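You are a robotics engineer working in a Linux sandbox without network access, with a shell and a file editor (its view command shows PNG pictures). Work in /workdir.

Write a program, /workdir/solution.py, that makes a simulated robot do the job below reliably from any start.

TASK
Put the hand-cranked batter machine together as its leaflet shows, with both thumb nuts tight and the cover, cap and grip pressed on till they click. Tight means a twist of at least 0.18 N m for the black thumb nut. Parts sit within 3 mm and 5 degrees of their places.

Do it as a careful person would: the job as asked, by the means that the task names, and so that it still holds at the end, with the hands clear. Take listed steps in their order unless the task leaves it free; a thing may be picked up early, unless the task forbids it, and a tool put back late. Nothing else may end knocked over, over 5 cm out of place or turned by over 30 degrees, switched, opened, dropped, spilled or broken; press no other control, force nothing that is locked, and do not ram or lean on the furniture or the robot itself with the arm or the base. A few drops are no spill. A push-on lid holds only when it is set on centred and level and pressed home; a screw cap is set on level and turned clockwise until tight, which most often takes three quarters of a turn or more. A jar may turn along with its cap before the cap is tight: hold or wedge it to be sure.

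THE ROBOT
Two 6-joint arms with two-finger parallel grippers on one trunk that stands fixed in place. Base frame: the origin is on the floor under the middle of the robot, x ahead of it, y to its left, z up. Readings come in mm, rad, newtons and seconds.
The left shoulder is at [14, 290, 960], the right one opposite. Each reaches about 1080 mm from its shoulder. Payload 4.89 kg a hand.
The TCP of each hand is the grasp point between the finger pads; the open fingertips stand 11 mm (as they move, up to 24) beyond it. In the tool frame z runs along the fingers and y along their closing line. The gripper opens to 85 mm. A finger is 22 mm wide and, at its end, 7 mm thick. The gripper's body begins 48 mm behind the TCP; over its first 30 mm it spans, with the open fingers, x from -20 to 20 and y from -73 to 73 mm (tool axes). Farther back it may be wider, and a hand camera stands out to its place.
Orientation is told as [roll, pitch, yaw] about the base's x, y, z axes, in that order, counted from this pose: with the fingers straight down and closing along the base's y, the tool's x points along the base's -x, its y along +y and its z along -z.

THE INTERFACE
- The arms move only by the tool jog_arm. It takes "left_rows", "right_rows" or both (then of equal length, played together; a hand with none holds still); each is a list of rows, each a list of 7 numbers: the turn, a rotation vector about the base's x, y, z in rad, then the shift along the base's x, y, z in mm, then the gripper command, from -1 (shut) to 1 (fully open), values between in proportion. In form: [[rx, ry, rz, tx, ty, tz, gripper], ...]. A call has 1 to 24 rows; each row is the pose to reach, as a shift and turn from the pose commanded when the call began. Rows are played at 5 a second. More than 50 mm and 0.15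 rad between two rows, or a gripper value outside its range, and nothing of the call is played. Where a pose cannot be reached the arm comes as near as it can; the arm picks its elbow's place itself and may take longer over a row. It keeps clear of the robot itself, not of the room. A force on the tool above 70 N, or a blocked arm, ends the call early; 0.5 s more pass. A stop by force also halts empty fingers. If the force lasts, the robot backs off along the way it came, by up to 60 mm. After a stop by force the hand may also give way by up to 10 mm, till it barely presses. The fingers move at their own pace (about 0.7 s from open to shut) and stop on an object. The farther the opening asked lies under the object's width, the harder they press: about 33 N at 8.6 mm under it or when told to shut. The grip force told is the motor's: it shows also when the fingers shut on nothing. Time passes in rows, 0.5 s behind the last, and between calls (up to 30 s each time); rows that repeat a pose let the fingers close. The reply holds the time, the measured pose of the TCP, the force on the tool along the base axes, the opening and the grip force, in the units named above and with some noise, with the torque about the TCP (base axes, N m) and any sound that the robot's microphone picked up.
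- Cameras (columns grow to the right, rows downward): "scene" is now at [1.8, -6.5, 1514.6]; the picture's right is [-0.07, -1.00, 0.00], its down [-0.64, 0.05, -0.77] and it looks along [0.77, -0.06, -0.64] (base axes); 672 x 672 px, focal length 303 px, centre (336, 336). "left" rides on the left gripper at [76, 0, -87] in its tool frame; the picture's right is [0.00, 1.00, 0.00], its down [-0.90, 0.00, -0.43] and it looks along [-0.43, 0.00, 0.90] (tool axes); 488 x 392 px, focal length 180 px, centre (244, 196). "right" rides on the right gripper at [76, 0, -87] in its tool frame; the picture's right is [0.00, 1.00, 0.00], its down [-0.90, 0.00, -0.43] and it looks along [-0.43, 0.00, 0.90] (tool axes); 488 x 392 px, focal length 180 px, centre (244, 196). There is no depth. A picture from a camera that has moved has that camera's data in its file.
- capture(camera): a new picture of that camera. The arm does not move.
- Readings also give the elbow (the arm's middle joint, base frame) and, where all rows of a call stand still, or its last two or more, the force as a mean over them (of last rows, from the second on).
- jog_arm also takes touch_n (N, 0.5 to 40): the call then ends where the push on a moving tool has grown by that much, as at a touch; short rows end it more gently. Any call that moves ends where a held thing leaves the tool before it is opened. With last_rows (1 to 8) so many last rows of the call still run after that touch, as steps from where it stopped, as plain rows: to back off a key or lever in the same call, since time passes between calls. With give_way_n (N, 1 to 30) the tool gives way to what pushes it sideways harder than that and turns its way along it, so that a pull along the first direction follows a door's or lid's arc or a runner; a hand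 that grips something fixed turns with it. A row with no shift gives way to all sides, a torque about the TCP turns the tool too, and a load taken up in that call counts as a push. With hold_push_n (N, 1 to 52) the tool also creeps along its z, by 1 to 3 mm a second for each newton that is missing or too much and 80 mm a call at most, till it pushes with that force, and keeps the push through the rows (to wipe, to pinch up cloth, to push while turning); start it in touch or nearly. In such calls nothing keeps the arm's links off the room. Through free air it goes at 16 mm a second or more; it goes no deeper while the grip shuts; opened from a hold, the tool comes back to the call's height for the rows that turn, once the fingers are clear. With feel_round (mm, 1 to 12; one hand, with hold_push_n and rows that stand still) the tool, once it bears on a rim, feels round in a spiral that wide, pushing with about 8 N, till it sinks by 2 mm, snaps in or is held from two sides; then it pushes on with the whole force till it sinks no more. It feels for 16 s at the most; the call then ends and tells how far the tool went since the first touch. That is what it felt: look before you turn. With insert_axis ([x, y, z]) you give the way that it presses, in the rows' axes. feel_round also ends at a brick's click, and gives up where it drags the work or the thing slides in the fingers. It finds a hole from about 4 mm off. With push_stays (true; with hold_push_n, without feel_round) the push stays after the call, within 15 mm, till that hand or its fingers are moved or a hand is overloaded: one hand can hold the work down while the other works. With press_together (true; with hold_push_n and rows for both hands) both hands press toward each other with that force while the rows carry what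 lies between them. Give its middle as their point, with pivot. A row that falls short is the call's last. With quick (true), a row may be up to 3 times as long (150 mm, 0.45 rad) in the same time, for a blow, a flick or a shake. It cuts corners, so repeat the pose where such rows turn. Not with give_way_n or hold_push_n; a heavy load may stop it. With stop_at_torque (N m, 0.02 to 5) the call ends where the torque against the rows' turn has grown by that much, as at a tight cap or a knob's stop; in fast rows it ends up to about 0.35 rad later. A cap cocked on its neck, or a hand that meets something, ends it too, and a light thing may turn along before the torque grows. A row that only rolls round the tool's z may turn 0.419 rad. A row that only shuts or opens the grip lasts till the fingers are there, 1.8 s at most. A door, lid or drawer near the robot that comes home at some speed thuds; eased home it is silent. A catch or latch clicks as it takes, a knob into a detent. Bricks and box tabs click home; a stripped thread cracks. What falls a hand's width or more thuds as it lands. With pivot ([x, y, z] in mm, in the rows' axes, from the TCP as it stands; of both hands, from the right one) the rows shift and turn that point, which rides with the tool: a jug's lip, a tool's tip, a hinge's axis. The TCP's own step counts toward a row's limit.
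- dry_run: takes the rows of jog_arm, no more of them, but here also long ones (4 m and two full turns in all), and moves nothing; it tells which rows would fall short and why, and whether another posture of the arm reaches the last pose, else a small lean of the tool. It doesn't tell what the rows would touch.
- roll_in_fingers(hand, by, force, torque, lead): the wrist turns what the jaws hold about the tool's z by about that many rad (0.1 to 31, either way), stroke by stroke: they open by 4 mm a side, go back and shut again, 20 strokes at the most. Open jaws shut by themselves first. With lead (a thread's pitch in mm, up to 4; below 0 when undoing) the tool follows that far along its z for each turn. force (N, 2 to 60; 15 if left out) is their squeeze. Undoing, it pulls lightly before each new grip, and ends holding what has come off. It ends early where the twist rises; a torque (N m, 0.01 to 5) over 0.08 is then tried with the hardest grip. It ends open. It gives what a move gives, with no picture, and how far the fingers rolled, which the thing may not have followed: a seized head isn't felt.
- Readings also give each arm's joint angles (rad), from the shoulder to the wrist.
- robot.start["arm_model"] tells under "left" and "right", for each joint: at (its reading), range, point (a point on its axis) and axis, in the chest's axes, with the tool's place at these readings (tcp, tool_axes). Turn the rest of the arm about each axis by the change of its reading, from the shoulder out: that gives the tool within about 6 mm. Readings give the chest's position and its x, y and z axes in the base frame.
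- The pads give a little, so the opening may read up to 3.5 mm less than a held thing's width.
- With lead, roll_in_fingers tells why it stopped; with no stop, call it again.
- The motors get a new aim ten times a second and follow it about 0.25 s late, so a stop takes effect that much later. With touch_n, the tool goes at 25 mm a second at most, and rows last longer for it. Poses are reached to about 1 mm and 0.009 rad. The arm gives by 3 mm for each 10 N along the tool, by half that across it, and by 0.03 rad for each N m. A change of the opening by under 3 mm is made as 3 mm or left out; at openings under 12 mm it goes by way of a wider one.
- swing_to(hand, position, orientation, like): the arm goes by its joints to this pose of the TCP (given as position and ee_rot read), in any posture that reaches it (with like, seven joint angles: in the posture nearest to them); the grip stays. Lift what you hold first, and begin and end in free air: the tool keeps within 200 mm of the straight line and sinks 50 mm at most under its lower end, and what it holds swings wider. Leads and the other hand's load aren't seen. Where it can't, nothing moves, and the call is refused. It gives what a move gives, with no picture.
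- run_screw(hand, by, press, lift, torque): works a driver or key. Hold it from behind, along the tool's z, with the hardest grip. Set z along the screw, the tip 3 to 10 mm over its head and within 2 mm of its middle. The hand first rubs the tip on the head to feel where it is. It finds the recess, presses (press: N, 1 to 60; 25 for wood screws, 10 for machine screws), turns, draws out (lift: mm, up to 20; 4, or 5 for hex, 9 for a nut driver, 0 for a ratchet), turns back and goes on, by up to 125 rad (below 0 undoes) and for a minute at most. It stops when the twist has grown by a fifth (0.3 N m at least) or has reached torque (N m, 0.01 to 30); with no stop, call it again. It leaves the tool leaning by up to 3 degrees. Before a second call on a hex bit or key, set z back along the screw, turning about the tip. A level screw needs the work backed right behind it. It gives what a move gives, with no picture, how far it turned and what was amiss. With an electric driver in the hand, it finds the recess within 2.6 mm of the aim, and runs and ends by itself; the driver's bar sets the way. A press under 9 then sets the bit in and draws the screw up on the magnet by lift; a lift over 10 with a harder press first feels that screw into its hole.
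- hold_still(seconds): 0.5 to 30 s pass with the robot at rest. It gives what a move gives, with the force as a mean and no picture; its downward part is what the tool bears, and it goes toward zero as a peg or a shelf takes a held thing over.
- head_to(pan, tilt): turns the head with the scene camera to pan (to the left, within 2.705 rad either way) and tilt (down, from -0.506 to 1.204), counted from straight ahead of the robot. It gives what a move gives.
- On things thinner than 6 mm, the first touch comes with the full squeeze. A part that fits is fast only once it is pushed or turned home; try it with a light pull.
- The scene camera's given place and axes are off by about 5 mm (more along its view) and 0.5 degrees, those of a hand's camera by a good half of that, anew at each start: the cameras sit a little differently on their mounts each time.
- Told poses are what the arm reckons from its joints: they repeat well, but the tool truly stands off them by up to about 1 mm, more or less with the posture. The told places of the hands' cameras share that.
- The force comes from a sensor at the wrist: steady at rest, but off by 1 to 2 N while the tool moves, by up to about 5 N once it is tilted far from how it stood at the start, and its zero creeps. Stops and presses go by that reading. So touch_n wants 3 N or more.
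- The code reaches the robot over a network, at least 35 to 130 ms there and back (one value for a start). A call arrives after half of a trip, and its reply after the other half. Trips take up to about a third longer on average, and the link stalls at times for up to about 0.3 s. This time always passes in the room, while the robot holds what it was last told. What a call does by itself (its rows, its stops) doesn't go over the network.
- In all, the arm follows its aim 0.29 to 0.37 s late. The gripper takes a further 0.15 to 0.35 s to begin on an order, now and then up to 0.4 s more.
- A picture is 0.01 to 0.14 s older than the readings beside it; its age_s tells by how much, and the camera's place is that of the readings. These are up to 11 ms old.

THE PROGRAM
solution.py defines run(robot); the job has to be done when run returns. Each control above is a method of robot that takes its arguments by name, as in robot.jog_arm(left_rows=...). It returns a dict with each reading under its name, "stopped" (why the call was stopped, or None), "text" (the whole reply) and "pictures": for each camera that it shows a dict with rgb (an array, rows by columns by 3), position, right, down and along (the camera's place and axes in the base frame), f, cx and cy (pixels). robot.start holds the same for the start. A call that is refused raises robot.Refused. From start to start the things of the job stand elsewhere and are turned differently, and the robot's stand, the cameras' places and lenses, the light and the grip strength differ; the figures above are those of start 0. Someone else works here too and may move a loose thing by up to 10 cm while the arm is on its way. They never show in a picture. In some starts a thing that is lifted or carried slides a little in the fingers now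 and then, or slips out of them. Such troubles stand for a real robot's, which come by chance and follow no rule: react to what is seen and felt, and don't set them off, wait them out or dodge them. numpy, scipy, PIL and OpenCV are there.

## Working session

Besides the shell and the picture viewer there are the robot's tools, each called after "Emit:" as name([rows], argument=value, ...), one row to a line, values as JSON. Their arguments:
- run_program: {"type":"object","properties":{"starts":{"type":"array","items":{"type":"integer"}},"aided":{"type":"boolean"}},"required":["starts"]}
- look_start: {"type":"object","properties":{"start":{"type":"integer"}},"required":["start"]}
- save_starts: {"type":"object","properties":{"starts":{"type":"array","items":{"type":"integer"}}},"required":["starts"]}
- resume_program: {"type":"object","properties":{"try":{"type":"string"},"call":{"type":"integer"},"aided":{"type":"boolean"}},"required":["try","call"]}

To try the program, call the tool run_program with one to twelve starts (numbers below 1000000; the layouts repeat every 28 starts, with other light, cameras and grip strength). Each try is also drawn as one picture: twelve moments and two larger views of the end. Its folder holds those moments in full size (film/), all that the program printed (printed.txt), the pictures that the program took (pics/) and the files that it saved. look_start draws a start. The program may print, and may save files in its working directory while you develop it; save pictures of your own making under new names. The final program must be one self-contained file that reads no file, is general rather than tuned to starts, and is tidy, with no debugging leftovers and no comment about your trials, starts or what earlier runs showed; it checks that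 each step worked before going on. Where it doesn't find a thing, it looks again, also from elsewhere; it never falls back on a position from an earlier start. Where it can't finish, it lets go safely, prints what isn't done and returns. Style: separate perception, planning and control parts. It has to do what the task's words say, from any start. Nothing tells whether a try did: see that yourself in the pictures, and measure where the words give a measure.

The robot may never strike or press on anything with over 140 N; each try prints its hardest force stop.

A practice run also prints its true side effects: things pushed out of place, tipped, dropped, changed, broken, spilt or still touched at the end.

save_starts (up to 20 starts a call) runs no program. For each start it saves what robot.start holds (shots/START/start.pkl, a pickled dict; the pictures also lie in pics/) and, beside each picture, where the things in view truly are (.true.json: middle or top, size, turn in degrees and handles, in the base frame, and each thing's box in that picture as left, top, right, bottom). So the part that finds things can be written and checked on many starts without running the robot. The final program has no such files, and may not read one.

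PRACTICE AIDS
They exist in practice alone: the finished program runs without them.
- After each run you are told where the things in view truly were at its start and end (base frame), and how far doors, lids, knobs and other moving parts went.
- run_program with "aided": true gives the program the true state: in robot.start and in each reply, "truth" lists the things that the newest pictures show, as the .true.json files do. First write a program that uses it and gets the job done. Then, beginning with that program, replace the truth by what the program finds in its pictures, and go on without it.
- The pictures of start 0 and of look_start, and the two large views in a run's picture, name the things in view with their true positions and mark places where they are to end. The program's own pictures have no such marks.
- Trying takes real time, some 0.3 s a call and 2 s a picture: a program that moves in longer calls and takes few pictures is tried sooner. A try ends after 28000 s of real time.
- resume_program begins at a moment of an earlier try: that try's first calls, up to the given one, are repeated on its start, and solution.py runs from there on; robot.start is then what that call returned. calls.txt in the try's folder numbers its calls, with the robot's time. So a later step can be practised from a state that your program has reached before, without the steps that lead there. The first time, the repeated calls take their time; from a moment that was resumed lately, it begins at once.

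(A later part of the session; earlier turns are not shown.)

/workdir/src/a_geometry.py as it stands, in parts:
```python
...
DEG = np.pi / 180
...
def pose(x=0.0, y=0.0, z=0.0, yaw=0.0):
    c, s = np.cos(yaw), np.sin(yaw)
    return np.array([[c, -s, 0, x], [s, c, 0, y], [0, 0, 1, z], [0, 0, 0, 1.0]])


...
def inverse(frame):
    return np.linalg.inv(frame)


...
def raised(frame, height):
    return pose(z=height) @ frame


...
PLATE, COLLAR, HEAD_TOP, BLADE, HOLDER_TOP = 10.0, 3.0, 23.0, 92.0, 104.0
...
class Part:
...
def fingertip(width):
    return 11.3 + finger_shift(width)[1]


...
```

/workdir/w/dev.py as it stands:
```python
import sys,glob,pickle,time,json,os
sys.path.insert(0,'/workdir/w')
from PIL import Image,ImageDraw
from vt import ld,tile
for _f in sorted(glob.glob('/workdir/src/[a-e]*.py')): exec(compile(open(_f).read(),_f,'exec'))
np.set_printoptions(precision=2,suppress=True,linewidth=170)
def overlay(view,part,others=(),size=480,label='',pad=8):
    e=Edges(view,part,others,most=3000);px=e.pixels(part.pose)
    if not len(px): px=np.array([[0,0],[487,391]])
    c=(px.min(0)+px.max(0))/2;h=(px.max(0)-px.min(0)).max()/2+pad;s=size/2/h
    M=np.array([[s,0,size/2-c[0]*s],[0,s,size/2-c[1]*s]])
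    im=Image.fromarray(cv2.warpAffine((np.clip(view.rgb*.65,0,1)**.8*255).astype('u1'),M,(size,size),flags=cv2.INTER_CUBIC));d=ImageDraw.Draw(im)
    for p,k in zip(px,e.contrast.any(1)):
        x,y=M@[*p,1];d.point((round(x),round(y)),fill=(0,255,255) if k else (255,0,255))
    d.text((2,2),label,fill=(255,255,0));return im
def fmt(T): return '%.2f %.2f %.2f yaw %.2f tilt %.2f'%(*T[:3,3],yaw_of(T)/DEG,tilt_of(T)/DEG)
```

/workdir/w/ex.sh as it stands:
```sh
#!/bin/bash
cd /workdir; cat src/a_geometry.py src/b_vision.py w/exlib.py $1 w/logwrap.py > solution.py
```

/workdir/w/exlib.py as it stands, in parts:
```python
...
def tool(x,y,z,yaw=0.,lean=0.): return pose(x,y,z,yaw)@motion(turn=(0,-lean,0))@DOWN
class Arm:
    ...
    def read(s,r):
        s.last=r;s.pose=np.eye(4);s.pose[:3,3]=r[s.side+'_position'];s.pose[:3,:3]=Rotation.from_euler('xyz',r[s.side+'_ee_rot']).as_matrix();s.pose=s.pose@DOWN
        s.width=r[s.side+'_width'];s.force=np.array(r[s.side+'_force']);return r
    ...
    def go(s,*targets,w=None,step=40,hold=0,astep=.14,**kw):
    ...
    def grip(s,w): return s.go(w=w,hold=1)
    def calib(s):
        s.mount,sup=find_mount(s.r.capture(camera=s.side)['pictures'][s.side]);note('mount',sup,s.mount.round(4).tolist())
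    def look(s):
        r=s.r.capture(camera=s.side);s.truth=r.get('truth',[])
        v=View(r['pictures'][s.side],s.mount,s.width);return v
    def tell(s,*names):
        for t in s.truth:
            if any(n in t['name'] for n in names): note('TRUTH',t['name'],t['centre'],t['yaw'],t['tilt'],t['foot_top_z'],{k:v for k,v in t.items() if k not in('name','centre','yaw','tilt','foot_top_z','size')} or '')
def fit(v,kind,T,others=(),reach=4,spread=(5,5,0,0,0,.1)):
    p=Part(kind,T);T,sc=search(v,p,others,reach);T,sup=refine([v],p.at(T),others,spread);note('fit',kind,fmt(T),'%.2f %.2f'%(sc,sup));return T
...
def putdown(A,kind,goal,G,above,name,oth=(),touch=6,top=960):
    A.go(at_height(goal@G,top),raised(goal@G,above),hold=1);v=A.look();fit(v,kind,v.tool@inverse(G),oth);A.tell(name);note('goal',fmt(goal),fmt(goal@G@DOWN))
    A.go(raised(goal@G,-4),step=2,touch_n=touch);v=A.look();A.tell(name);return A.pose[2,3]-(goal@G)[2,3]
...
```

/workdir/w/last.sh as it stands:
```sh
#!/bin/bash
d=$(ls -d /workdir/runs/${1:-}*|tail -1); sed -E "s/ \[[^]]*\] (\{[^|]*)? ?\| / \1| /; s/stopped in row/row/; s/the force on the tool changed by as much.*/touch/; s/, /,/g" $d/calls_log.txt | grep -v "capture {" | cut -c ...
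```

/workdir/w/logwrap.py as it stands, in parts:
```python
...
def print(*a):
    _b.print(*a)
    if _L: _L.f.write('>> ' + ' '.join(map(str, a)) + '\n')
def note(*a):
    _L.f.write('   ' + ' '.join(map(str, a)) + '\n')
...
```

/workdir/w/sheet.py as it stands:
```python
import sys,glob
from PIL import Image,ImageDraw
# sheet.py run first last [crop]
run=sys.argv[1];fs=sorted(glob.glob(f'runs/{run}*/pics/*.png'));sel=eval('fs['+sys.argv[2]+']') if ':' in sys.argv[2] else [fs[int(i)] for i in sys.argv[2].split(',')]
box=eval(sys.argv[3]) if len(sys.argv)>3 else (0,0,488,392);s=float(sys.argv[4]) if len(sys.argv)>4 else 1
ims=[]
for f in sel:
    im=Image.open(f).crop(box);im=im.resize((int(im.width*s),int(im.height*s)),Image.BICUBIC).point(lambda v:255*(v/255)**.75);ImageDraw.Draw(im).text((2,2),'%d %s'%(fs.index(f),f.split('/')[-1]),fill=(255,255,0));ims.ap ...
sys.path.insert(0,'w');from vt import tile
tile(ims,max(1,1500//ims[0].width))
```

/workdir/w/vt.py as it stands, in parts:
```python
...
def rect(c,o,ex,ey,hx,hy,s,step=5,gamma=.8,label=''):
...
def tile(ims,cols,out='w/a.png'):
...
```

```bash
cd /workdir && w/last.sh | sed -E 's/ T \[[^]]*\]//; s/ r \[[^]]*\]//' | grep -v mount; python3 w/sheet.py 011 2,4,5,6,7,9,10,12,14,15,16,17,19,21,23,24,25,27,29,30,32 "(164,150,324,310)" 1.33
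```

```text
#1 521.6s jog_ r n1 | p [790.2,-27.8,958.6] F [0.1,-0.2,-0.6] w 85.0 gf 0 
#4 526.5s jog_ r n19 | p [757.8,-367.3,810.2] F [-1.2,-0.2,0.1] w 85.0 gf 0 
   fit cover 757.71 -366.44 740.00 yaw -90.68 tilt 0.00 0.61 0.82
#6 528.0s jog_ r n3 | p [757.7,-366.4,764.3] F [-0.7,-0.5,-1.0] w 85.0 gf 0 
   fit cover 757.73 -366.73 740.00 yaw -90.50 tilt 0.00 0.64 0.78
#8 530.3s jog_ r n1 | p [757.7,-366.4,764.5] F [-0.3,-0.2,-1.2] w 68.6 gf 32 
   fit cover 757.94 -366.77 740.00 yaw -90.41 tilt 0.00 0.65 0.81
   G -0.40 -0.01 24.75 yaw -0.17 tilt 0.00
#10 532.5s jog_ r n7 | p [757.8,-366.3,980.3] F [-0.3,-0.3,-1.0] w 68.6 gf 32 
   fit cover 757.99 -366.66 955.60 yaw -90.51 tilt 0.00 0.65 0.78
   TRUTH gear cover [758.0,-367.0,969.0] -90.0 0 [956.0,983.0] 
#12 535.6s jog_ r n11 | p [791.3,-26.4,950.6] F [0.4,-1.0,-0.9] w 68.6 gf 32 
   fit cover 791.42 -26.60 925.91 yaw -84.05 tilt 0.19 0.54 0.63
   TRUTH gear cover [791.0,-27.0,940.0] -84.0 0 [926.0,954.0] 
   goal 790.90 -27.40 874.00 yaw -83.94 tilt 0.00 790.85 -27.00 898.75 yaw -84.11 tilt 0.00
#14 541.3s jog_ r n24 {'touch_n': 6} | p [790.5,-27.9,903.0] F [0.2,-0.5,-1.3] w 68.6 gf 33 
#15 542.9s jog_ r n4 {'touch_n': 6} | p [790.7,-27.3,900.1] F [0.3,-0.4,0.0] w 68.6 gf 33 {'stopped': 'row 4 (right hand): touch
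   TRUTH gear cover [791.0,-28.0,889.0] -84.0 0 [875.0,903.0] 
   gap 1.3463300451830946
#17 544.2s jog_ r n2 | p [790.7,-27.3,900.1] F [-0.1,-0.3,1.7] w 68.6 gf 32 
#18 545.3s jog_ r n2 | p [790.7,-27.2,900.1] F [0.1,-0.6,3.5] w 68.6 gf 33 
#19 546.4s jog_ r n2 | p [790.7,-27.2,900.0] F [0.2,-0.6,5.2] w 68.6 gf 33 
#20 547.5s jog_ r n2 | p [790.9,-27.1,900.0] F [0.0,-0.6,7.0] w 68.6 gf 33 
#21 548.7s jog_ r n2 | p [791.1,-27.0,900.0] F [0.1,-0.5,8.8] w 68.6 gf 33 
#22 549.8s jog_ r n2 | p [791.2,-27.2,899.9] F [-0.7,0.8,10.1] w 68.6 gf 33 
#23 550.9s jog_ r n2 | p [791.2,-27.0,899.9] F [-1.3,-0.8,11.9] w 68.6 gf 33 
#24 552.0s jog_ r n2 | p [791.2,-27.1,899.8] F [-1.1,0.7,14.2] w 68.6 gf 33 
#25 553.1s jog_ r n2 | p [790.9,-26.8,898.9] F [-1.7,0.4,14.1] w 68.6 gf 33 {'heard': 'snap'}
#26 554.3s jog_ r n2 | p [790.9,-26.8,898.9] F [-1.5,0.9,15.6] w 68.6 gf 33 
#27 555.4s jog_ r n2 | p [790.9,-26.8,898.8] F [-1.9,0.8,17.6] w 68.6 gf 32 
#28 556.5s jog_ r n2 | p [790.9,-26.8,898.8] F [-2.4,0.6,19.2] w 68.6 gf 33 
#29 557.6s jog_ r n2 | p [790.8,-26.9,898.7] F [-2.8,0.4,21.1] w 68.6 gf 33 
#30 558.8s jog_ r n2 | p [790.8,-26.9,898.5] F [-2.8,0.0,22.8] w 68.6 gf 33 
>> ,tilt: [-0.075,0.691] []
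   TRUTH gear cover [791.0,-27.0,888.0] -84.0 0 [874.0,902.0] 
#32 560.0s jog_ r n2 | p [790.8,-26.9,898.5] F [-1.1,1.1,10.6] w 68.6 gf 33 
#33 562.1s jog_ r n1 | p [790.8,-26.9,898.5] F [0.0,-0.7,-0.7] w 84.6 gf 0 
#34 563.2s jog_ r n2 | p [790.9,-28.0,922.7] F [0.0,0.0,-1.4] w 84.6 gf 0 
   TRUTH gear cover [791.0,-27.0,888.0] -84.0 0 [874.0,902.0] 
   fit cover 790.91 -27.76 872.37 yaw -84.29 tilt 0.00 0.45 0.70
#36 566.7s jog_ r n13 | p [599.1,-329.7,999.6] F [0.2,-0.5,-0.5] w 84.6 gf 0 
#37 570.9s jog_ l n17 | p [658.5,105.4,811.9] F [0.1,0.2,0.5] w 40.6 gf 0 
   fit crank 653.18 132.29 740.00 yaw -77.69 tilt 0.00 0.69 0.83
#39 572.3s jog_ l n3 | p [658.7,106.3,766.5] F [0.4,0.4,0.7] w 40.6 gf 0 
   fit crank 652.84 132.02 740.00 yaw -77.54 tilt 0.00 0.81 0.85
#41 573.9s jog_ l n1 | p [658.7,106.2,766.6] F [0.4,0.4,0.7] w 15.2 gf 33 
   fit crank 653.79 132.13 740.00 yaw -78.54 tilt 0.00 0.67 0.84
   G 26.38 -0.14 26.90 yaw 0.69 tilt 0.42
#43 576.2s jog_ l n7 | p [658.7,106.2,980.2] F [0.1,0.2,-0.6] w 14.8 gf 33 
   fit crank 653.40 132.30 953.58 yaw -78.19 tilt 0.47 0.86 0.90
   TRUTH crank arm [659.0,107.0,969.0] -78.0 0 [954.0,984.0] 
#45 578.6s jog_ l n8 | p [793.6,-53.5,952.9] F [0.5,0.4,0.2] w 14.8 gf 33 
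   fit crank 790.86 -27.15 926.30 yaw -83.57 tilt 0.00 0.58 0.71
   TRUTH crank arm [793.0,-52.0,941.0] -83.0 1 [926.0,957.0] 
   goal 790.90 -27.40 902.00 yaw -83.94 tilt 0.00 793.54 -53.65 928.90 yaw -83.25 tilt 0.42
#47 582.5s jog_ l n15 {'touch_n': 6} | p [793.6,-53.5,930.4] F [-0.3,0.2,1.3] w 14.8 gf 32 {'stopped': 'row 15 (left hand): touch
   TRUTH crank arm [793.0,-53.0,919.0] -83.0 0 [904.0,934.0] 
   gap 1.503785430209632
#49 584.0s jog_ l n1 | p [793.6,-53.5,930.4] F [0.0,0.2,0.4] w 34.7 gf 0 
#50 585.1s jog_ l n2 | p [793.6,-53.5,960.5] F [0.4,0.4,0.0] w 34.7 gf 0 
   TRUTH crank arm [794.0,-53.0,918.0] -83.0 2 [902.0,935.0] 
   fit crank 791.20 -28.38 901.16 yaw -83.63 tilt 0.00 0.36 0.43
#52 588.6s jog_ l n13 | p [599.8,329.5,1019.5] F [0.1,0.5,0.3] w 34.7 gf 0 
#53 591.6s jog_ r n18 | p [876.0,-118.5,1019.0] F [-0.1,-0.8,-1.0] w 43.3 gf 0 {'right hand out of reach,approached as far as the arm can': 'row 11 (row 11: joint 3 at its end (1 is at the shoulder); short by 36.0 mm and
   fit cap 905.55 -98.53 740.00 yaw 0.87 tilt 0.00 0.95 0.67
#55 594.8s jog_ r n12 | p [903.7,-101.2,773.4] F [4.9,-2.0,7.7] w 43.3 gf 0 
   fit cap 904.11 -97.79 740.00 yaw 17.28 tilt 0.00 0.69 0.83
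#57 597.1s jog_ r n1 | p [905.8,-100.5,777.3] F [2.5,-3.2,15.7] w 0.0 gf 23 
   fit cap 906.51 -98.44 740.00 yaw 17.30 tilt 0.00 0.57 1.00
   G -0.96 -1.71 37.25 yaw -16.50 tilt 0.66
#59 598.5s jog_ r n8 | p [905.2,-99.3,865.3] F [-0.4,-0.7,-1.1] w 0.0 gf 23 {'stopped': 'row 3 (right hand): the held thing left the tool; the commanded pose is now the measured one'}
   fit cap 908.92 -95.67 828.06 yaw 17.02 tilt 0.93 0.02 0.00
   TRUTH red hub cap [905.0,-98.0,747.0] -97.0 0 [740.0,754.0] 
#61 601.1s jog_ r n9 | p [789.6,-28.9,963.8] F [-0.7,-0.4,-0.7] w 0.0 gf 24 
   fit cap 788.36 -25.38 926.70 yaw -0.90 tilt 0.81 0.22 0.27
   goal 790.90 -27.40 912.50 yaw 0.00 tilt 0.00 789.94 -29.11 949.75 yaw -16.50 tilt 0.66
#63 603.9s jog_ r n10 {'touch_n': 4} | p [790.2,-29.2,946.7] F [-0.1,-0.8,1.9] w 0.0 gf 24 
   gap -3.049677438463391
#65 605.2s jog_ r n2 | p [790.2,-29.2,946.6] F [-0.8,-0.7,3.2] w 0.0 gf 24 
#66 606.3s jog_ r n2 | p [790.2,-29.3,946.6] F [-1.2,-0.9,5.0] w 0.0 gf 24 
#67 607.4s jog_ r n2 | p [790.2,-29.3,946.6] F [-1.6,-1.3,6.9] w 0.0 gf 24 
#68 608.5s jog_ r n2 | p [790.2,-29.3,946.6] F [-2.0,-1.2,8.8] w 0.0 gf 23 
#69 609.6s jog_ r n2 | p [790.2,-29.3,946.6] F [-2.2,-1.4,10.3] w 0.0 gf 23 
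#70 610.8s jog_ r n2 | p [790.1,-29.3,946.5] F [-2.4,-1.8,11.6] w 0.0 gf 22 
#71 611.9s jog_ r n2 | p [790.1,-29.3,946.5] F [-2.8,-2.0,13.8] w 0.0 gf 23 
#72 613.0s jog_ r n2 | p [790.1,-29.3,946.5] F [-3.3,-2.0,15.6] w 0.0 gf 23 
#73 614.1s jog_ r n2 | p [790.1,-29.3,946.5] F [-3.7,-2.1,17.6] w 0.0 gf 23 
#74 615.3s jog_ r n2 | p [790.1,-29.3,946.5] F [-3.9,-2.5,19.3] w 0.0 gf 23 
#75 616.4s jog_ r n2 | p [790.1,-29.3,946.5] F [-4.2,-2.5,21.3] w 0.0 gf 23 
#76 617.5s jog_ r n2 | p [790.1,-29.3,946.5] F [-4.8,-2.9,22.9] w 0.0 gf 23 
#77 618.6s jog_ r n2 | p [790.1,-29.3,946.5] F [-4.8,-2.7,24.9] w 0.0 gf 23 
#78 619.7s jog_ r n2 | p [790.0,-29.3,946.4] F [-5.0,-2.9,26.6] w 0.0 gf 23 
>> ,tilt: [-0.075,0.691] []
#80 620.9s jog_ r n2 | p [790.1,-29.3,946.5] F [-2.1,-1.9,12.6] w 0.0 gf 23 
#81 622.9s jog_ r n1 | p [790.1,-29.3,946.6] F [-0.5,-1.1,-0.8] w 38.6 gf 0 
#82 624.0s jog_ r n2 | p [790.0,-29.0,969.2] F [0.2,-0.5,-1.0] w 38.6 gf 0 
   fit cap 784.42 -25.28 916.65 yaw -0.50 tilt 0.00 0.15 0.50
#84 627.5s jog_ r n13 | p [658.6,-161.2,823.9] F [-1.0,-0.6,-0.9] w 49.9 gf 0 
   fit grip 658.23 -161.41 740.00 yaw -0.31 tilt 0.00 0.75 1.00
#86 628.9s jog_ r n3 | p [657.7,-161.4,778.8] F [-0.9,-0.6,-0.8] w 49.9 gf 0 
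   fit grip 658.40 -161.15 740.00 yaw -1.55 tilt 0.00 0.66 0.94
#88 631.0s jog_ r n1 | p [657.7,-161.5,779.0] F [-0.8,-0.7,-0.6] w 25.0 gf 34 
   fit grip 658.41 -161.56 740.00 yaw -2.67 tilt 0.00 0.57 1.00
   G -0.59 0.16 39.03 yaw 2.52 tilt 0.50
#90 633.5s jog_ r n8 | p [657.6,-161.6,1020.1] F [-0.3,-0.4,-1.7] w 25.0 gf 33 
   fit grip 658.20 -161.61 981.03 yaw -3.88 tilt 0.00 0.69 1.00
   TRUTH wooden crank grip [658.0,-161.0,999.0] -108.0 0 [981.0,1017.0] 
#92 635.9s jog_ r n8 | p [796.2,-80.7,974.0] F [-0.8,-0.3,-0.3] w 25.0 gf 33 
   fit grip 796.91 -80.75 934.86 yaw -1.17 tilt 0.05 0.39 0.77
   TRUTH wooden crank grip [797.0,-81.0,953.0] -106.0 0 [935.0,971.0] 
   goal 796.60 -81.10 911.00 yaw 0.00 tilt 0.00 796.01 -80.94 950.03 yaw 2.52 tilt 0.50
#94 639.4s jog_ r n14 {'touch_n': 4} | p [796.5,-81.0,952.8] F [0.5,0.0,0.5] w 25.0 gf 33 {'stopped': 'row 14 (right hand): touch
   TRUTH wooden crank grip [797.0,-81.0,932.0] -105.0 0 [914.0,950.0] 
   gap 2.7744496273541017
#96 640.6s jog_ r n2 | p [796.1,-81.1,952.7] F [0.2,-0.7,1.6] w 25.0 gf 33 
#97 641.8s jog_ r n2 | p [796.2,-81.1,952.6] F [-0.2,-0.7,3.7] w 25.0 gf 33 
#98 642.9s jog_ r n2 | p [796.3,-81.0,952.5] F [0.0,-0.3,5.7] w 25.0 gf 33 
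#99 644.0s jog_ r n2 | p [796.5,-81.0,952.4] F [0.0,-1.0,7.1] w 25.0 gf 32 
#100 645.1s jog_ r n2 | p [796.0,-81.0,952.1] F [0.6,-1.1,9.3] w 25.0 gf 33 
#101 646.2s jog_ r n2 | p [796.3,-81.1,952.0] F [0.0,-1.3,10.8] w 25.0 gf 33 
#102 647.4s jog_ r n2 | p [796.3,-81.1,952.0] F [0.0,-1.2,10.6] w 25.0 gf 33 
#103 648.5s jog_ r n2 | p [796.5,-81.1,951.7] F [-0.5,-1.5,12.6] w 25.0 gf 33 
#104 649.6s jog_ r n2 | p [796.5,-81.1,951.4] F [0.4,-1.4,14.1] w 25.0 gf 33 
#105 650.7s jog_ r n2 | p [797.0,-81.0,950.7] F [-0.4,-1.6,14.5] w 25.0 gf 33 
#106 651.9s jog_ r n2 | p [796.2,-80.9,949.9] F [0.9,-1.6,15.4] w 24.6 gf 33 
#107 653.0s jog_ r n2 | p [796.6,-80.8,949.4] F [0.1,-2.1,15.3] w 24.6 gf 33 
#108 654.1s jog_ r n2 | p [796.1,-81.2,948.1] F [0.4,-1.8,14.8] w 24.6 gf 32 
#109 655.2s jog_ r n2 | p [796.2,-80.9,946.8] F [0.5,-1.8,15.0] w 24.6 gf 33 
>> ,tilt: [-0.075,0.691] []
   TRUTH wooden crank grip [797.0,-81.0,931.0] -102.0 1 [913.0,949.0] 
#111 656.4s jog_ r n2 | p [796.2,-80.9,947.1] F [0.0,-1.5,8.5] w 24.6 gf 33 
#112 658.6s jog_ r n1 | p [796.1,-81.0,947.6] F [-0.2,-0.2,0.0] w 46.4 gf 0 
#113 659.7s jog_ r n2 | p [795.9,-80.7,972.8] F [-0.3,0.0,-0.2] w 46.4 gf 0 
   TRUTH wooden crank grip [797.0,-82.0,931.0] -102.0 2 [913.0,950.0] 
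   fit grip 796.25 -81.83 914.45 yaw 2.06 tilt 0.00 0.63 0.88
   TRUTH gear bridge [791.0,-27.0,874.0] -84.0 0 [864.0,885.0] 
   TRUTH small gear [787.0,13.0,883.0] 97.0 0 [877.0,889.0] 
   TRUTH small gear [796.0,-68.0,883.0] -84.0 0 [877.0,889.0] 
   TRUTH large gear [791.0,-27.0,898.0] -84.0 0 [874.0,923.0] 
   TRUTH crank arm [794.0,-52.0,918.0] -84.0 2 [902.0,935.0] 
   TRUTH gear cover [791.0,-27.0,888.0] -84.0 0 [874.0,902.0] 
   TRUTH wooden crank grip [797.0,-82.0,931.0] -102.0 2 [913.0,950.0] 
>> real time 339 cpu 2
```

View /workdir/w/a.png

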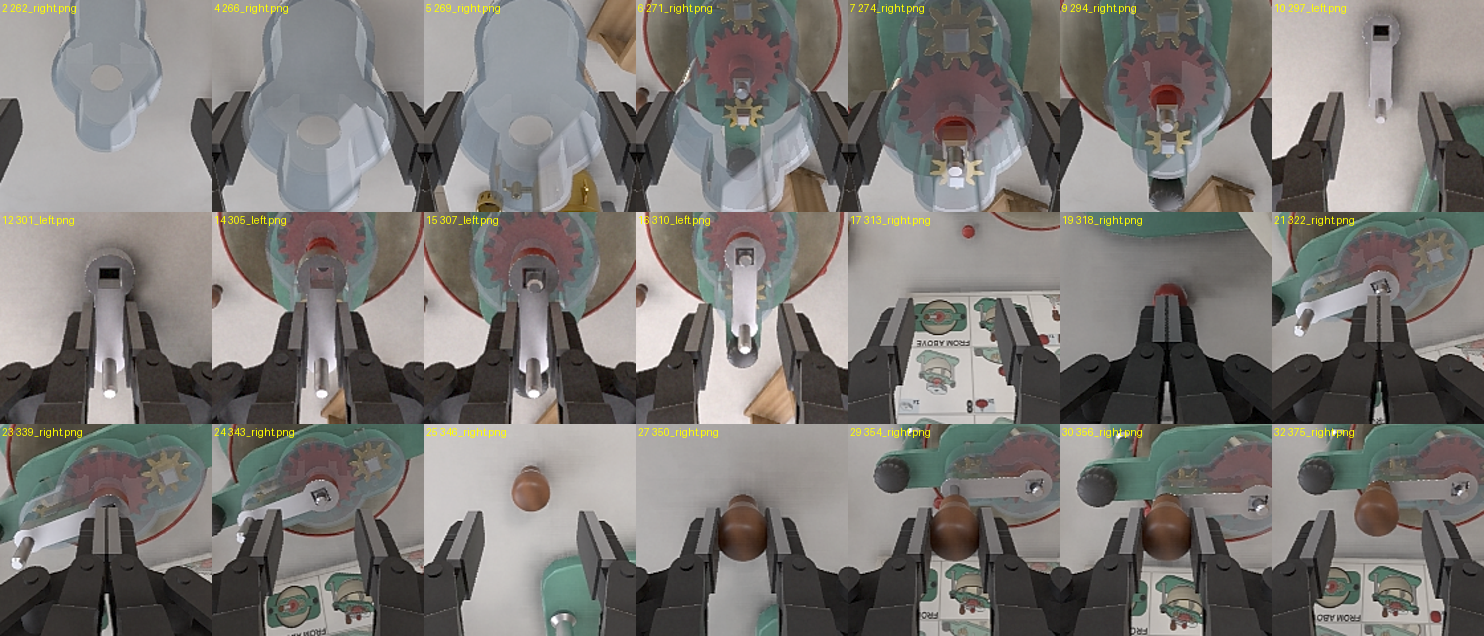

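```bash
cd /workdir && grep -E "^#5[357] " runs/011_start0/calls_log.txt | cut -c1-500; ls runs/011_start0/film; python3 -c "
from PIL import Image
print(Image.open('runs/011_start0/film.png').size)"
```

```text
#53 591.6s jog_ r n18 [0.01, 0.0, -0.0, 304.9, 231.7, -186.39, 0.01]  | p [876.0, -118.5, 1019.0] r [-0.004, 0.0, 0.003] F [-0.1, -0.8, -1.0] T [0.13, 0.02, 0.03] w 43.3 gf 0 {'right hand out of reach, approached as far as the arm can': 'row 11 (row 11: joint 3 at its end (1 is at the shoulder); short by 36.0 mm and 0.0 rad)'}
#55 594.8s jog_ r n12 [0.0, 0.0, 0.01, 29.55, 19.97, -250.79, 0.01]  | p [903.7, -101.2, 773.4] r [0.004, 0.038, 0.014] F [4.9, -2.0, 7.7] T [0.19, 1.22, 0.22] w 43.3 gf 0 
#57 597.1s jog_ r n1 [0.0, 0.0, 0.0, 0.0, 0.0, 0.0, -1.0]  | p [905.8, -100.5, 777.3] r [0.005, 0.012, 0.014] F [2.5, -3.2, 15.7] T [0.03, 0.76, 0.21] w 0.0 gf 23 
00_451s.png
01_478s.png
02_478s.png
03_505s.png
04_533s.png
05_533s.png
06_562s.png
07_562s.png
08_595s.png
09_627s.png
10_627s.png
11_660s.png
(1280, 1000)
```

View /workdir/runs/011_start0/film.png

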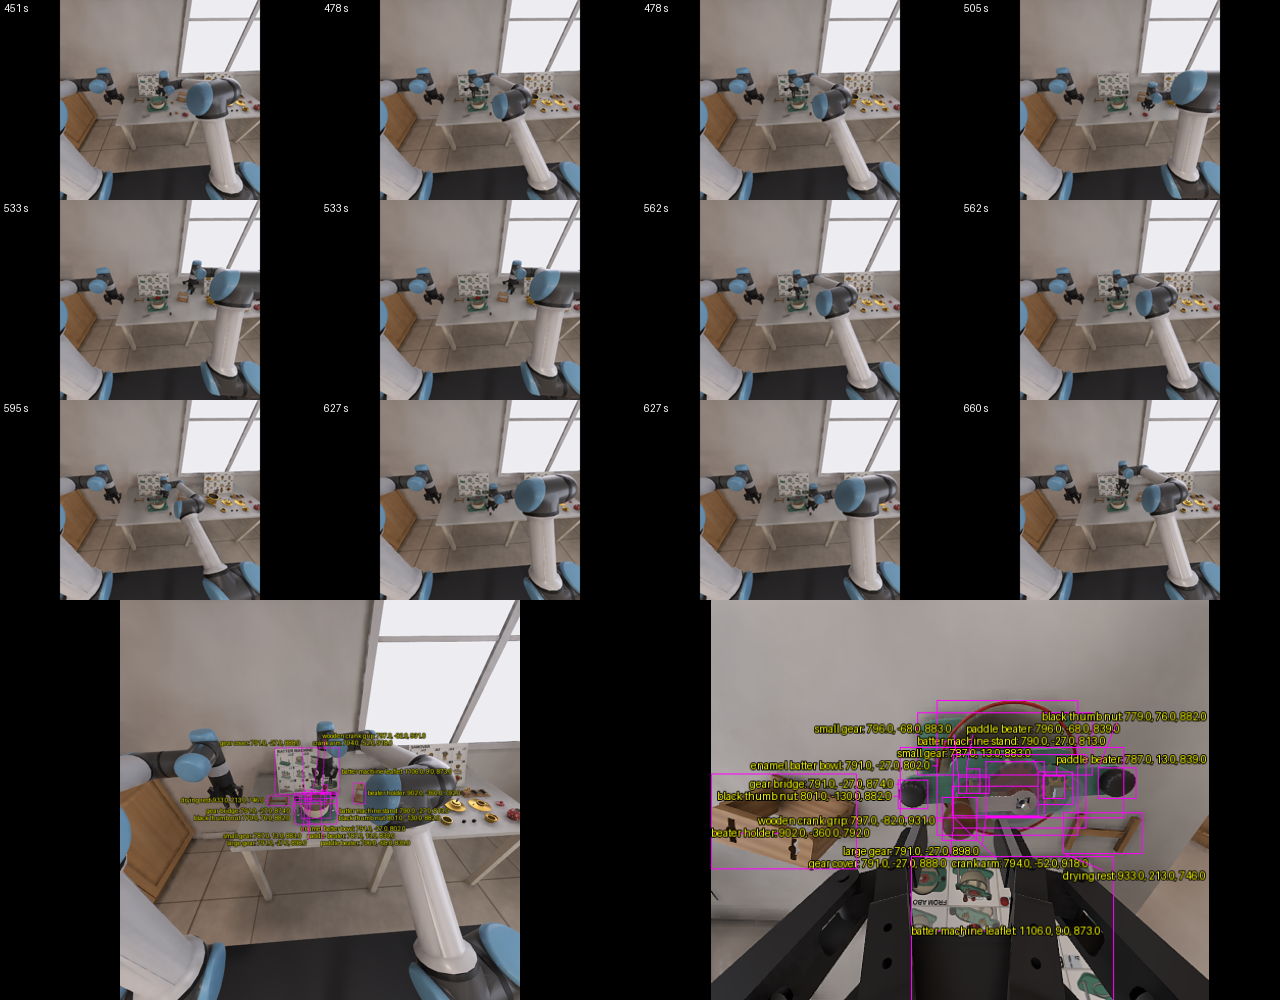

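```bash
cd /workdir && tail -2 runs/011_start0/calls.txt; cat > w/e7.py <<'E'
def press(R,top,name):
    R.go(tool(*top[:2],top[2]+25+8),hold=1);R.grip(0);R.go(raised(R.pose,-16),step=2,touch_n=4)
    for f in(15,25,35,45,52):
        r=R.go(hold=4,hold_push_n=f)
        if r.get('heard'):break
    R.go(hold=2);R.go(raised(R.pose,5));R.go(raised(R.pose,-16),step=2,touch_n=4);R.go(raised(R.pose,30));R.grip(60);v=R.look();R.tell(name,'crank arm');return v
def run(robot):
    R=Arm(robot,'right');L=Arm(robot,'left');R.grip(85);R.calib()
    bridge=pose(790.9,-27.4,864,-83.94*DEG);B=[Part('bridge',bridge)];top=raised(bridge,PLATE);B+=[Part('large gear',top)]
    R.go(raised(R.pose,20));press(R,(797,-82,950),'grip')
    T=pose(905,-98,740);G=tool(0,0,3+fingertip(19),np.pi/2)
    R.go(tool(800,-200,1010,np.pi/2),tool(860,-190,930,np.pi/2),tool(905,-130,860,np.pi/2),raised(T@G,40),w=36,hold=1,touch_n=8);v=R.look();T=fit(v,'cap',T,spread=(5,5,0,0,0,0))
    R.go(T@G,hold=1,step=5,touch_n=5);R.grip(0);v=R.look();T=fit(v,'cap',T,spread=(5,5,0,0,0,0));G=inverse(T)@v.tool
    R.go(raised(T@G,40),tool(905,-130,860,np.pi/2),tool(860,-190,930,np.pi/2),tool(800,-200,1010,np.pi/2))
    g=pose(*raised(top,38.5)[:3,3],-np.pi/2);g=pose(*raised(top,38.5)[:3,3]);gap=putdown(R,'cap',g,G,14,'cap',B,top=1010,touch=4);note('gap',gap)
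    R.grip(35);R.go(raised(R.pose,50));v=R.look();R.tell('cap');press(R,(790.9,-27.4,929),'cap')
    R.go(tool(640,-200,1000,-np.pi/2,0),tool(640,-120,1050,-np.pi/2,0));R.grip(85)
    R.go(tool(640,-100,1100,0,0),tool(640,-100,1100,np.pi/2,0),tool(640,-60,1130,np.pi/2,55*DEG))
    for y in(0,-np.pi/2,np.pi/2):
        L.go(tool(640,120,1000,y),w=85,hold=1);R.look();L.go(tool(640,120,1000,0))
E
w/ex.sh w/e7.py
```

```text
331 659.7 s jog_arm
332 659.8 s capture
```

Emit:
resume_program(try="runs/011_start0", call=331, aided=true)

```text
start 0: the program ran to its end; ended at 757 s after 54 calls; force stops 0; side effects: none; picture: runs/012_start0/film.png
truly, at the start (base frame, mm): batter machine stand middle [790.0, -27.0, 813.0], turned -84.0 degrees; enamel batter bowl middle [708.0, 271.0, 786.0], turned -113.0 degrees; gear bridge middle [933.0, 213.0, 762.0], turned -92.0 degrees; paddle beater middle [917.0, -322.0, 809.0], turned -112.0 degrees; small gear middle [679.0, -235.0, 746.0], turned -64.0 degrees; paddle beater middle [887.0, -397.0, 809.0], turned -112.0 degrees; small gear middle [853.0, -212.0, 746.0], turned -83.0 degrees; large gear middle [645.0, -322.0, 764.0], turned -113.0 degrees; crank arm middle [658.0, 107.0, 755.0], turned -77.0 degrees; black thumb nut middle [649.0, 5.0, 748.0], turned -107.0 degrees; black thumb nut middle [670.0, -82.0, 748.0], turned -91.0 degrees; gear cover middle [758.0, -367.0, 754.0], turned -90.0 degrees; wooden crank grip middle [658.0, -161.0, 758.0], turned -108.0 degrees
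truly, at the end (base frame, mm): batter machine stand middle [790.0, -27.0, 813.0], turned -84.0 degrees; enamel batter bowl middle [789.0, -26.0, 802.0], turned -118.0 degrees; gear bridge middle [791.0, -27.0, 874.0], turned -84.0 degrees; paddle beater middle [787.0, 13.0, 839.0], turned -82.0 degrees; small gear middle [787.0, 13.0, 883.0], turned 97.0 degrees; paddle beater middle [796.0, -68.0, 839.0], turned -86.0 degrees; small gear middle [796.0, -68.0, 883.0], turned -84.0 degrees; large gear middle [791.0, -27.0, 898.0], turned -84.0 degrees; crank arm middle [794.0, -53.0, 918.0], turned -84.0 degrees; black thumb nut middle [779.0, 77.0, 882.0], turned -169.0 degrees; black thumb nut middle [801.0, -130.0, 882.0], turned -95.0 degrees; gear cover middle [791.0, -27.0, 888.0], turned -84.0 degrees; wooden crank grip middle [797.0, -82.0, 930.0], turned -102.0 degrees; drying rest middle [933.0, 213.0, 746.0], turned -92.0 degrees
real time 137 cpu 1
```

```bash
cd /workdir && w/last.sh | sed -E 's/ T \[[^]]*\]//; s/ r \[[^]]*\]//' | grep -v mount; python3 w/sheet.py 012 -3: "(84,0,404,320)" 1.55
```

```text
#1 661.5s jog_ r n1 | p [795.9,-81.0,973.0] F [-0.2,-0.3,-0.1] w 85.0 gf 0 
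#3 662.6s jog_ r n1 | p [795.9,-80.7,992.7] F [-0.1,0.0,-0.2] w 85.0 gf 0 
#4 663.8s jog_ r n2 | p [796.9,-82.1,983.6] F [0.2,-0.5,-0.5] w 85.0 gf 0 
#5 665.7s jog_ r n1 | p [796.9,-82.1,983.6] F [0.1,-0.5,-0.3] w 0.0 gf 26 
#6 667.9s jog_ r n8 {'touch_n': 4} | p [796.9,-82.1,973.2] F [-0.8,0.1,0.6] w 0.0 gf 26 {'stopped': 'row 8 (right hand): touch
#7 669.5s jog_ r n4 {'hold_push_n': 15} | p [796.9,-81.5,972.9] F [-2.0,0.3,14.7] w 0.0 gf 23 
#8 671.0s jog_ r n4 {'hold_push_n': 25} | p [796.8,-81.6,971.6] F [-2.5,-1.6,25.2] w 0.0 gf 23 {'heard': 'snap'}
#9 672.1s jog_ r n2 | p [796.8,-81.6,971.6] F [-2.1,-1.2,25.1] w 0.0 gf 23 
#10 673.0s jog_ r n1 | p [796.9,-81.8,971.7] F [-1.1,0.4,16.2] w 0.0 gf 23 
#11 674.2s jog_ r n8 {'touch_n': 4} | p [797.0,-81.7,972.0] F [-0.1,-1.4,1.2] w 0.0 gf 26 {'stopped': 'row 3 (right hand): touch
#12 675.1s jog_ r n1 | p [796.8,-82.1,1001.0] F [0.0,-0.6,-0.6] w 0.0 gf 27 
#13 676.6s jog_ r n1 | p [796.8,-82.1,1001.3] F [-0.2,0.0,-0.4] w 60.8 gf 0 
   TRUTH crank arm [794.0,-53.0,918.0] -84.0 2 [902.0,935.0] 
   TRUTH wooden crank grip [797.0,-81.0,930.0] -102.0 2 [911.0,949.0] 
#15 693.0s jog_ r n21 {'touch_n': 8} | p [904.9,-98.2,808.2] F [-0.1,-0.7,-0.4] w 35.5 gf 0 
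   fit cap 905.20 -99.15 740.00 yaw 0.00 tilt 0.00 0.93 0.74
#17 695.3s jog_ r n9 {'touch_n': 5} | p [905.7,-100.0,779.3] F [0.1,-1.4,0.2] w 35.5 gf 0 {'stopped': 'row 8 (right hand): touch
#18 697.0s jog_ r n1 | p [905.6,-98.8,780.2] F [0.0,-0.6,-1.0] w 0.0 gf 26 
   fit cap 905.46 -97.57 740.00 yaw 0.00 tilt 0.00 0.82 1.00
#20 699.8s jog_ r n9 | p [799.5,-200.3,1010.3] F [0.1,-0.9,-0.6] w 0.0 gf 27 
#21 702.1s jog_ r n8 | p [791.4,-28.3,965.5] F [0.1,0.0,0.0] w 0.0 gf 27 
   fit cap 789.99 -27.27 925.59 yaw 0.61 tilt 0.34 0.34 0.62
   TRUTH red hub cap [905.0,-98.0,747.0] -97.0 0 [740.0,754.0] 
   goal 790.90 -27.40 912.50 yaw 0.00 tilt 0.00 791.02 -28.81 952.24 yaw 89.99 tilt 0.34
#23 704.8s jog_ r n9 {'touch_n': 4} | p [791.7,-29.3,948.4] F [0.3,0.3,-0.1] w 0.0 gf 27 
   TRUTH red hub cap [905.0,-98.0,747.0] -97.0 0 [740.0,754.0] 
   gap -3.8385629921490363
#25 706.4s jog_ r n1 | p [791.6,-29.3,948.3] F [0.5,0.3,0.1] w 34.7 gf 0 
#26 707.5s jog_ r n2 | p [790.8,-29.3,998.3] F [0.2,-0.4,-0.7] w 34.7 gf 0 
   TRUTH red hub cap [905.0,-98.0,747.0] -97.0 0 [740.0,754.0] 
#28 710.9s jog_ r n13 | p [791.0,-26.5,961.7] F [-0.8,-0.9,0.1] w 34.7 gf 0 
#29 712.2s jog_ r n1 | p [791.0,-26.6,961.7] F [-0.6,-1.0,-0.5] w 0.0 gf 27 
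#30 714.6s jog_ r n8 {'touch_n': 4} | p [791.1,-27.6,946.5] F [0.0,0.0,0.0] w 0.0 gf 27 
#31 716.1s jog_ r n4 {'hold_push_n': 15} | p [791.1,-27.4,946.4] F [-3.1,-3.2,16.2] w 0.0 gf 23 
#32 717.6s jog_ r n4 {'hold_push_n': 25} | p [790.9,-27.6,946.3] F [-3.8,-3.9,25.1] w 0.0 gf 24 
#33 719.1s jog_ r n4 {'hold_push_n': 35} | p [790.8,-27.7,946.2] F [-5.5,-5.1,35.5] w 0.0 gf 23 
#34 720.7s jog_ r n4 {'hold_push_n': 45} | p [790.8,-27.6,946.2] F [-7.6,-6.2,44.3] w 0.0 gf 22 
#35 722.2s jog_ r n4 {'hold_push_n': 52} | p [790.6,-27.8,946.1] F [-9.5,-5.5,52.5] w 0.0 gf 22 
#36 723.3s jog_ r n2 | p [790.6,-27.8,946.1] F [-9.4,-5.4,52.4] w 0.0 gf 23 
#37 724.2s jog_ r n1 | p [790.7,-27.7,946.1] F [-7.5,-5.9,44.2] w 0.0 gf 22 
#38 725.5s jog_ r n8 {'touch_n': 4} | p [791.5,-27.6,946.5] F [-1.0,-0.2,2.6] w 0.0 gf 23 {'stopped': 'row 3 (right hand): touch
#39 726.4s jog_ r n1 | p [790.7,-27.4,974.6] F [0.0,-0.6,-1.3] w 0.0 gf 27 
#40 728.0s jog_ r n1 | p [790.8,-27.2,974.9] F [-0.2,-0.3,-0.9] w 60.1 gf 0 
   TRUTH crank arm [794.0,-53.0,918.0] -84.0 2 [902.0,935.0] 
#42 731.8s jog_ r n15 | p [640.4,-119.9,1049.7] F [0.2,-0.3,-0.4] w 60.1 gf 0 
#43 733.3s jog_ r n1 | p [640.2,-119.8,1049.8] F [0.5,-1.1,-0.5] w 84.6 gf 0 
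#44 738.8s jog_ r n24 | p [640.2,-100.2,1100.5] F [0.1,0.5,-0.6] w 84.6 gf 0 
#45 740.9s jog_ r n7 | p [639.7,-60.3,1130.9] F [-1.0,1.7,-0.6] w 84.6 gf 0 
#46 743.1s jog_ l n7 | p [639.9,119.7,999.9] F [0.3,0.8,0.0] w 85.0 gf 0 
#48 744.1s jog_ l n1 | p [640.0,120.0,1000.0] F [0.3,0.9,0.1] w 85.0 gf 0 
#49 747.4s jog_ l n13 | p [640.0,120.0,1000.2] F [0.5,0.2,-0.1] w 85.0 gf 0 
#51 750.6s jog_ l n12 | p [640.2,120.4,1000.4] F [0.4,0.5,0.1] w 85.0 gf 0 
#52 754.0s jog_ l n13 | p [639.8,120.7,999.6] F [0.5,0.4,0.0] w 85.0 gf 0 
#54 757.2s jog_ l n12 | p [640.0,119.5,999.7] F [0.2,0.5,0.0] w 85.0 gf 0 
>> real time 137 cpu 1
```

View /workdir/w/a.png

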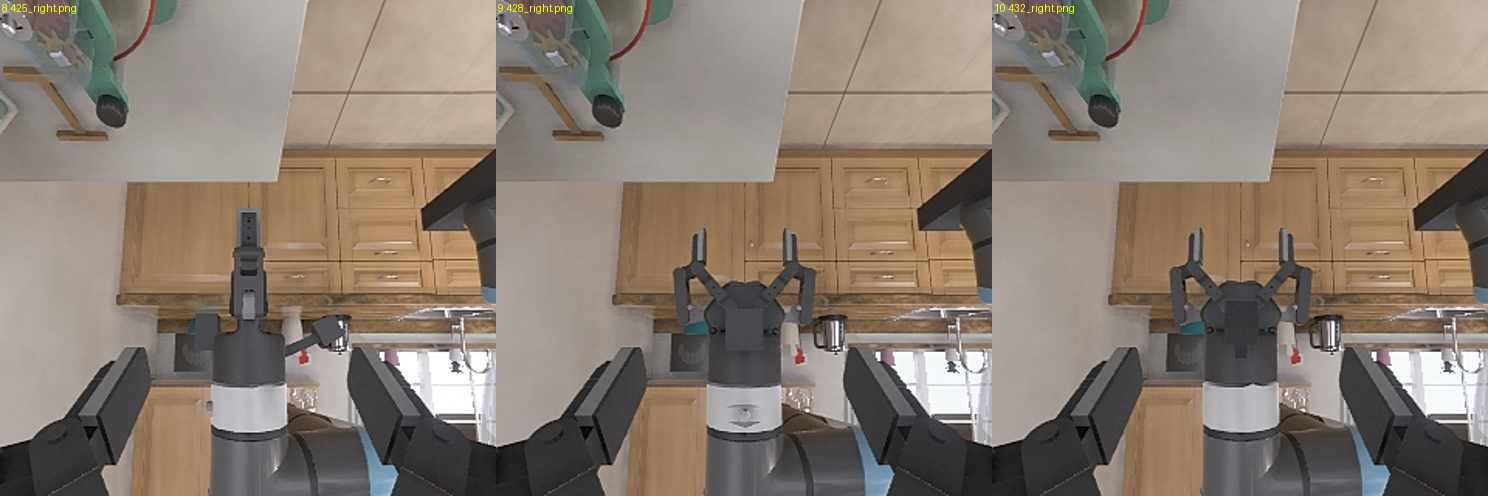

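```bash
cd /workdir && cat >> w/dev.py <<'E'
def load(run):
    log,fits=pickle.load(open(sorted(glob.glob(f'/workdir/runs/{run}*'))[-1]+'/log.pkl','rb'))
    for n,k,r in log:
        for p in r.get('pictures',{}).values(): p['rgb']=cv2.imdecode(p['rgb'],1)
    return log,fits
def shots(log):
    out=[];last=None
    for i,(n,k,r) in enumerate(log):
        if 'left_position' in r:last=r
        if n=='capture': c=k['camera'];out.append(dict(i=i,side=c,pic=r['pictures'][c],width=last.get(c+'_width'),truth=r.get('truth'),last=last))
    return out
E
cat > w/t6.py <<'E'
exec(open('w/dev.py').read());import vt
S=shots(load('012')[0])
ims=[vt.rect(s['pic'],s['last']['left_position']+np.array([0,0,90]),[1,0,0],[0,0,1],110,120,3,step=20) for s in S[-3:-1]]
tile(ims,2)
print(pickle.load(open('shots/0/start.pkl','rb'))['arm_model']['right'])
E
python3 w/t6.py
```

```text
{'at': [-0.15673, -0.06964, 0.0, 1.84377, 1.77343, 1.5708, -0.15673], 'range': [[-2.96706, 2.96706], [-1.65806, 1.95477], [0.0, 0.0], [0.03491, 2.86234], [-1.15192, 4.76475], [-2.96706, 2.96706], [-3.05433, 3.05433]], 'point': [[60.0, -420.0, 0.0], [81.6, -283.7, 0.0], [81.6, -283.7, 0.0], [31.9, -408.5, 424.0], [411.1, -468.4, 344.8], [430.9, -343.0, 344.8], [529.6, -358.6, 244.8]], 'axis': [[0.0, 0.0, 1.0], [0.1562, 0.9877, 0.0], [0.0, 0.0, 0.0], [0.1562, 0.9877, 0.0], [-0.1562, -0.9877, 0.0], [-0.9877, 0.1562, 0.0007], [-0.0007, 0.0002, -1.0]], 'slides': [False, False, False, False, False, False, False], 'tcp': [529.5, -358.6, 102.7], 'tool_axes': [[-1.0, 0.0, 0.0007], [0.0, 1.0, 0.0002], [-0.0007, 0.0002, -1.0]]}
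```

View /workdir/w/a.png

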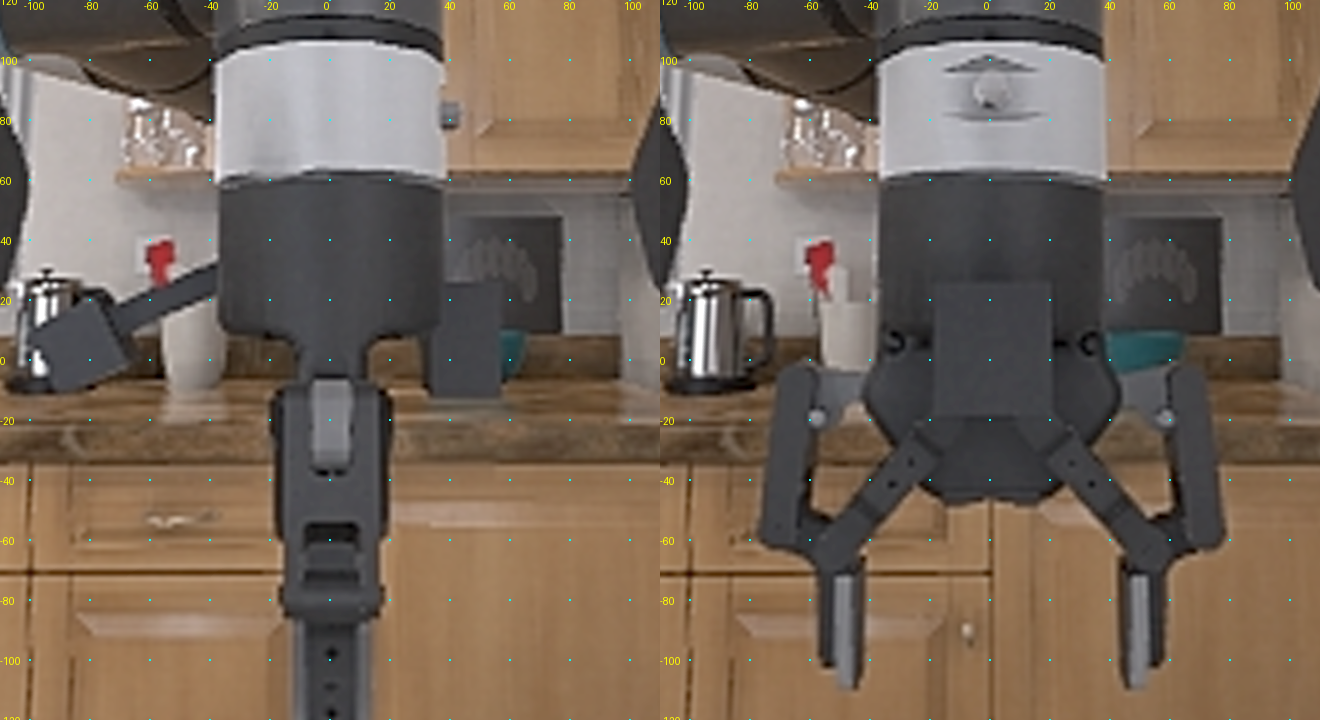

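```bash
cd /workdir && cat > w/e8.py <<'E'
def run(robot):
    R=Arm(robot,'right');L=Arm(robot,'left')
    for a,b in (((780,200),(780,-150)),((820,20),(880,-350))):
        if a[1]==200: L.go(tool(*a,1030),hold=1);R.go(tool(*b,1030),hold=1)
        else: R.go(tool(*b,1030),hold=1);L.go(tool(*a,1030),hold=1)
        robot.capture(camera='left');robot.capture(camera='right')
E
w/ex.sh w/e8.py; python3 - <<'E'
import pickle,numpy as np
P=np.array([[*(d:=pickle.load(open(f'/workdir/shots/{i}/start.pkl','rb')))['left_position'],*d['right_position'],*d['left_ee_rot'],*d['chest position']] for i in range(48)])
print(P.min(0),P.max(0))
E
```

```text
[ 5.312e+02  7.710e+01  9.858e+02  4.747e+02 -4.821e+02  9.863e+02
 -2.000e-03 -2.000e-03 -2.000e-03 -2.000e-01 -2.000e-01  9.598e+02] [ 7.0470e+02  2.3610e+02  1.0944e+03  6.7900e+02 -2.8480e+02  1.0952e+03
  4.0000e-03  2.0000e-03  4.0000e-03  2.0000e-01  3.0000e-01  9.6020e+02]
```

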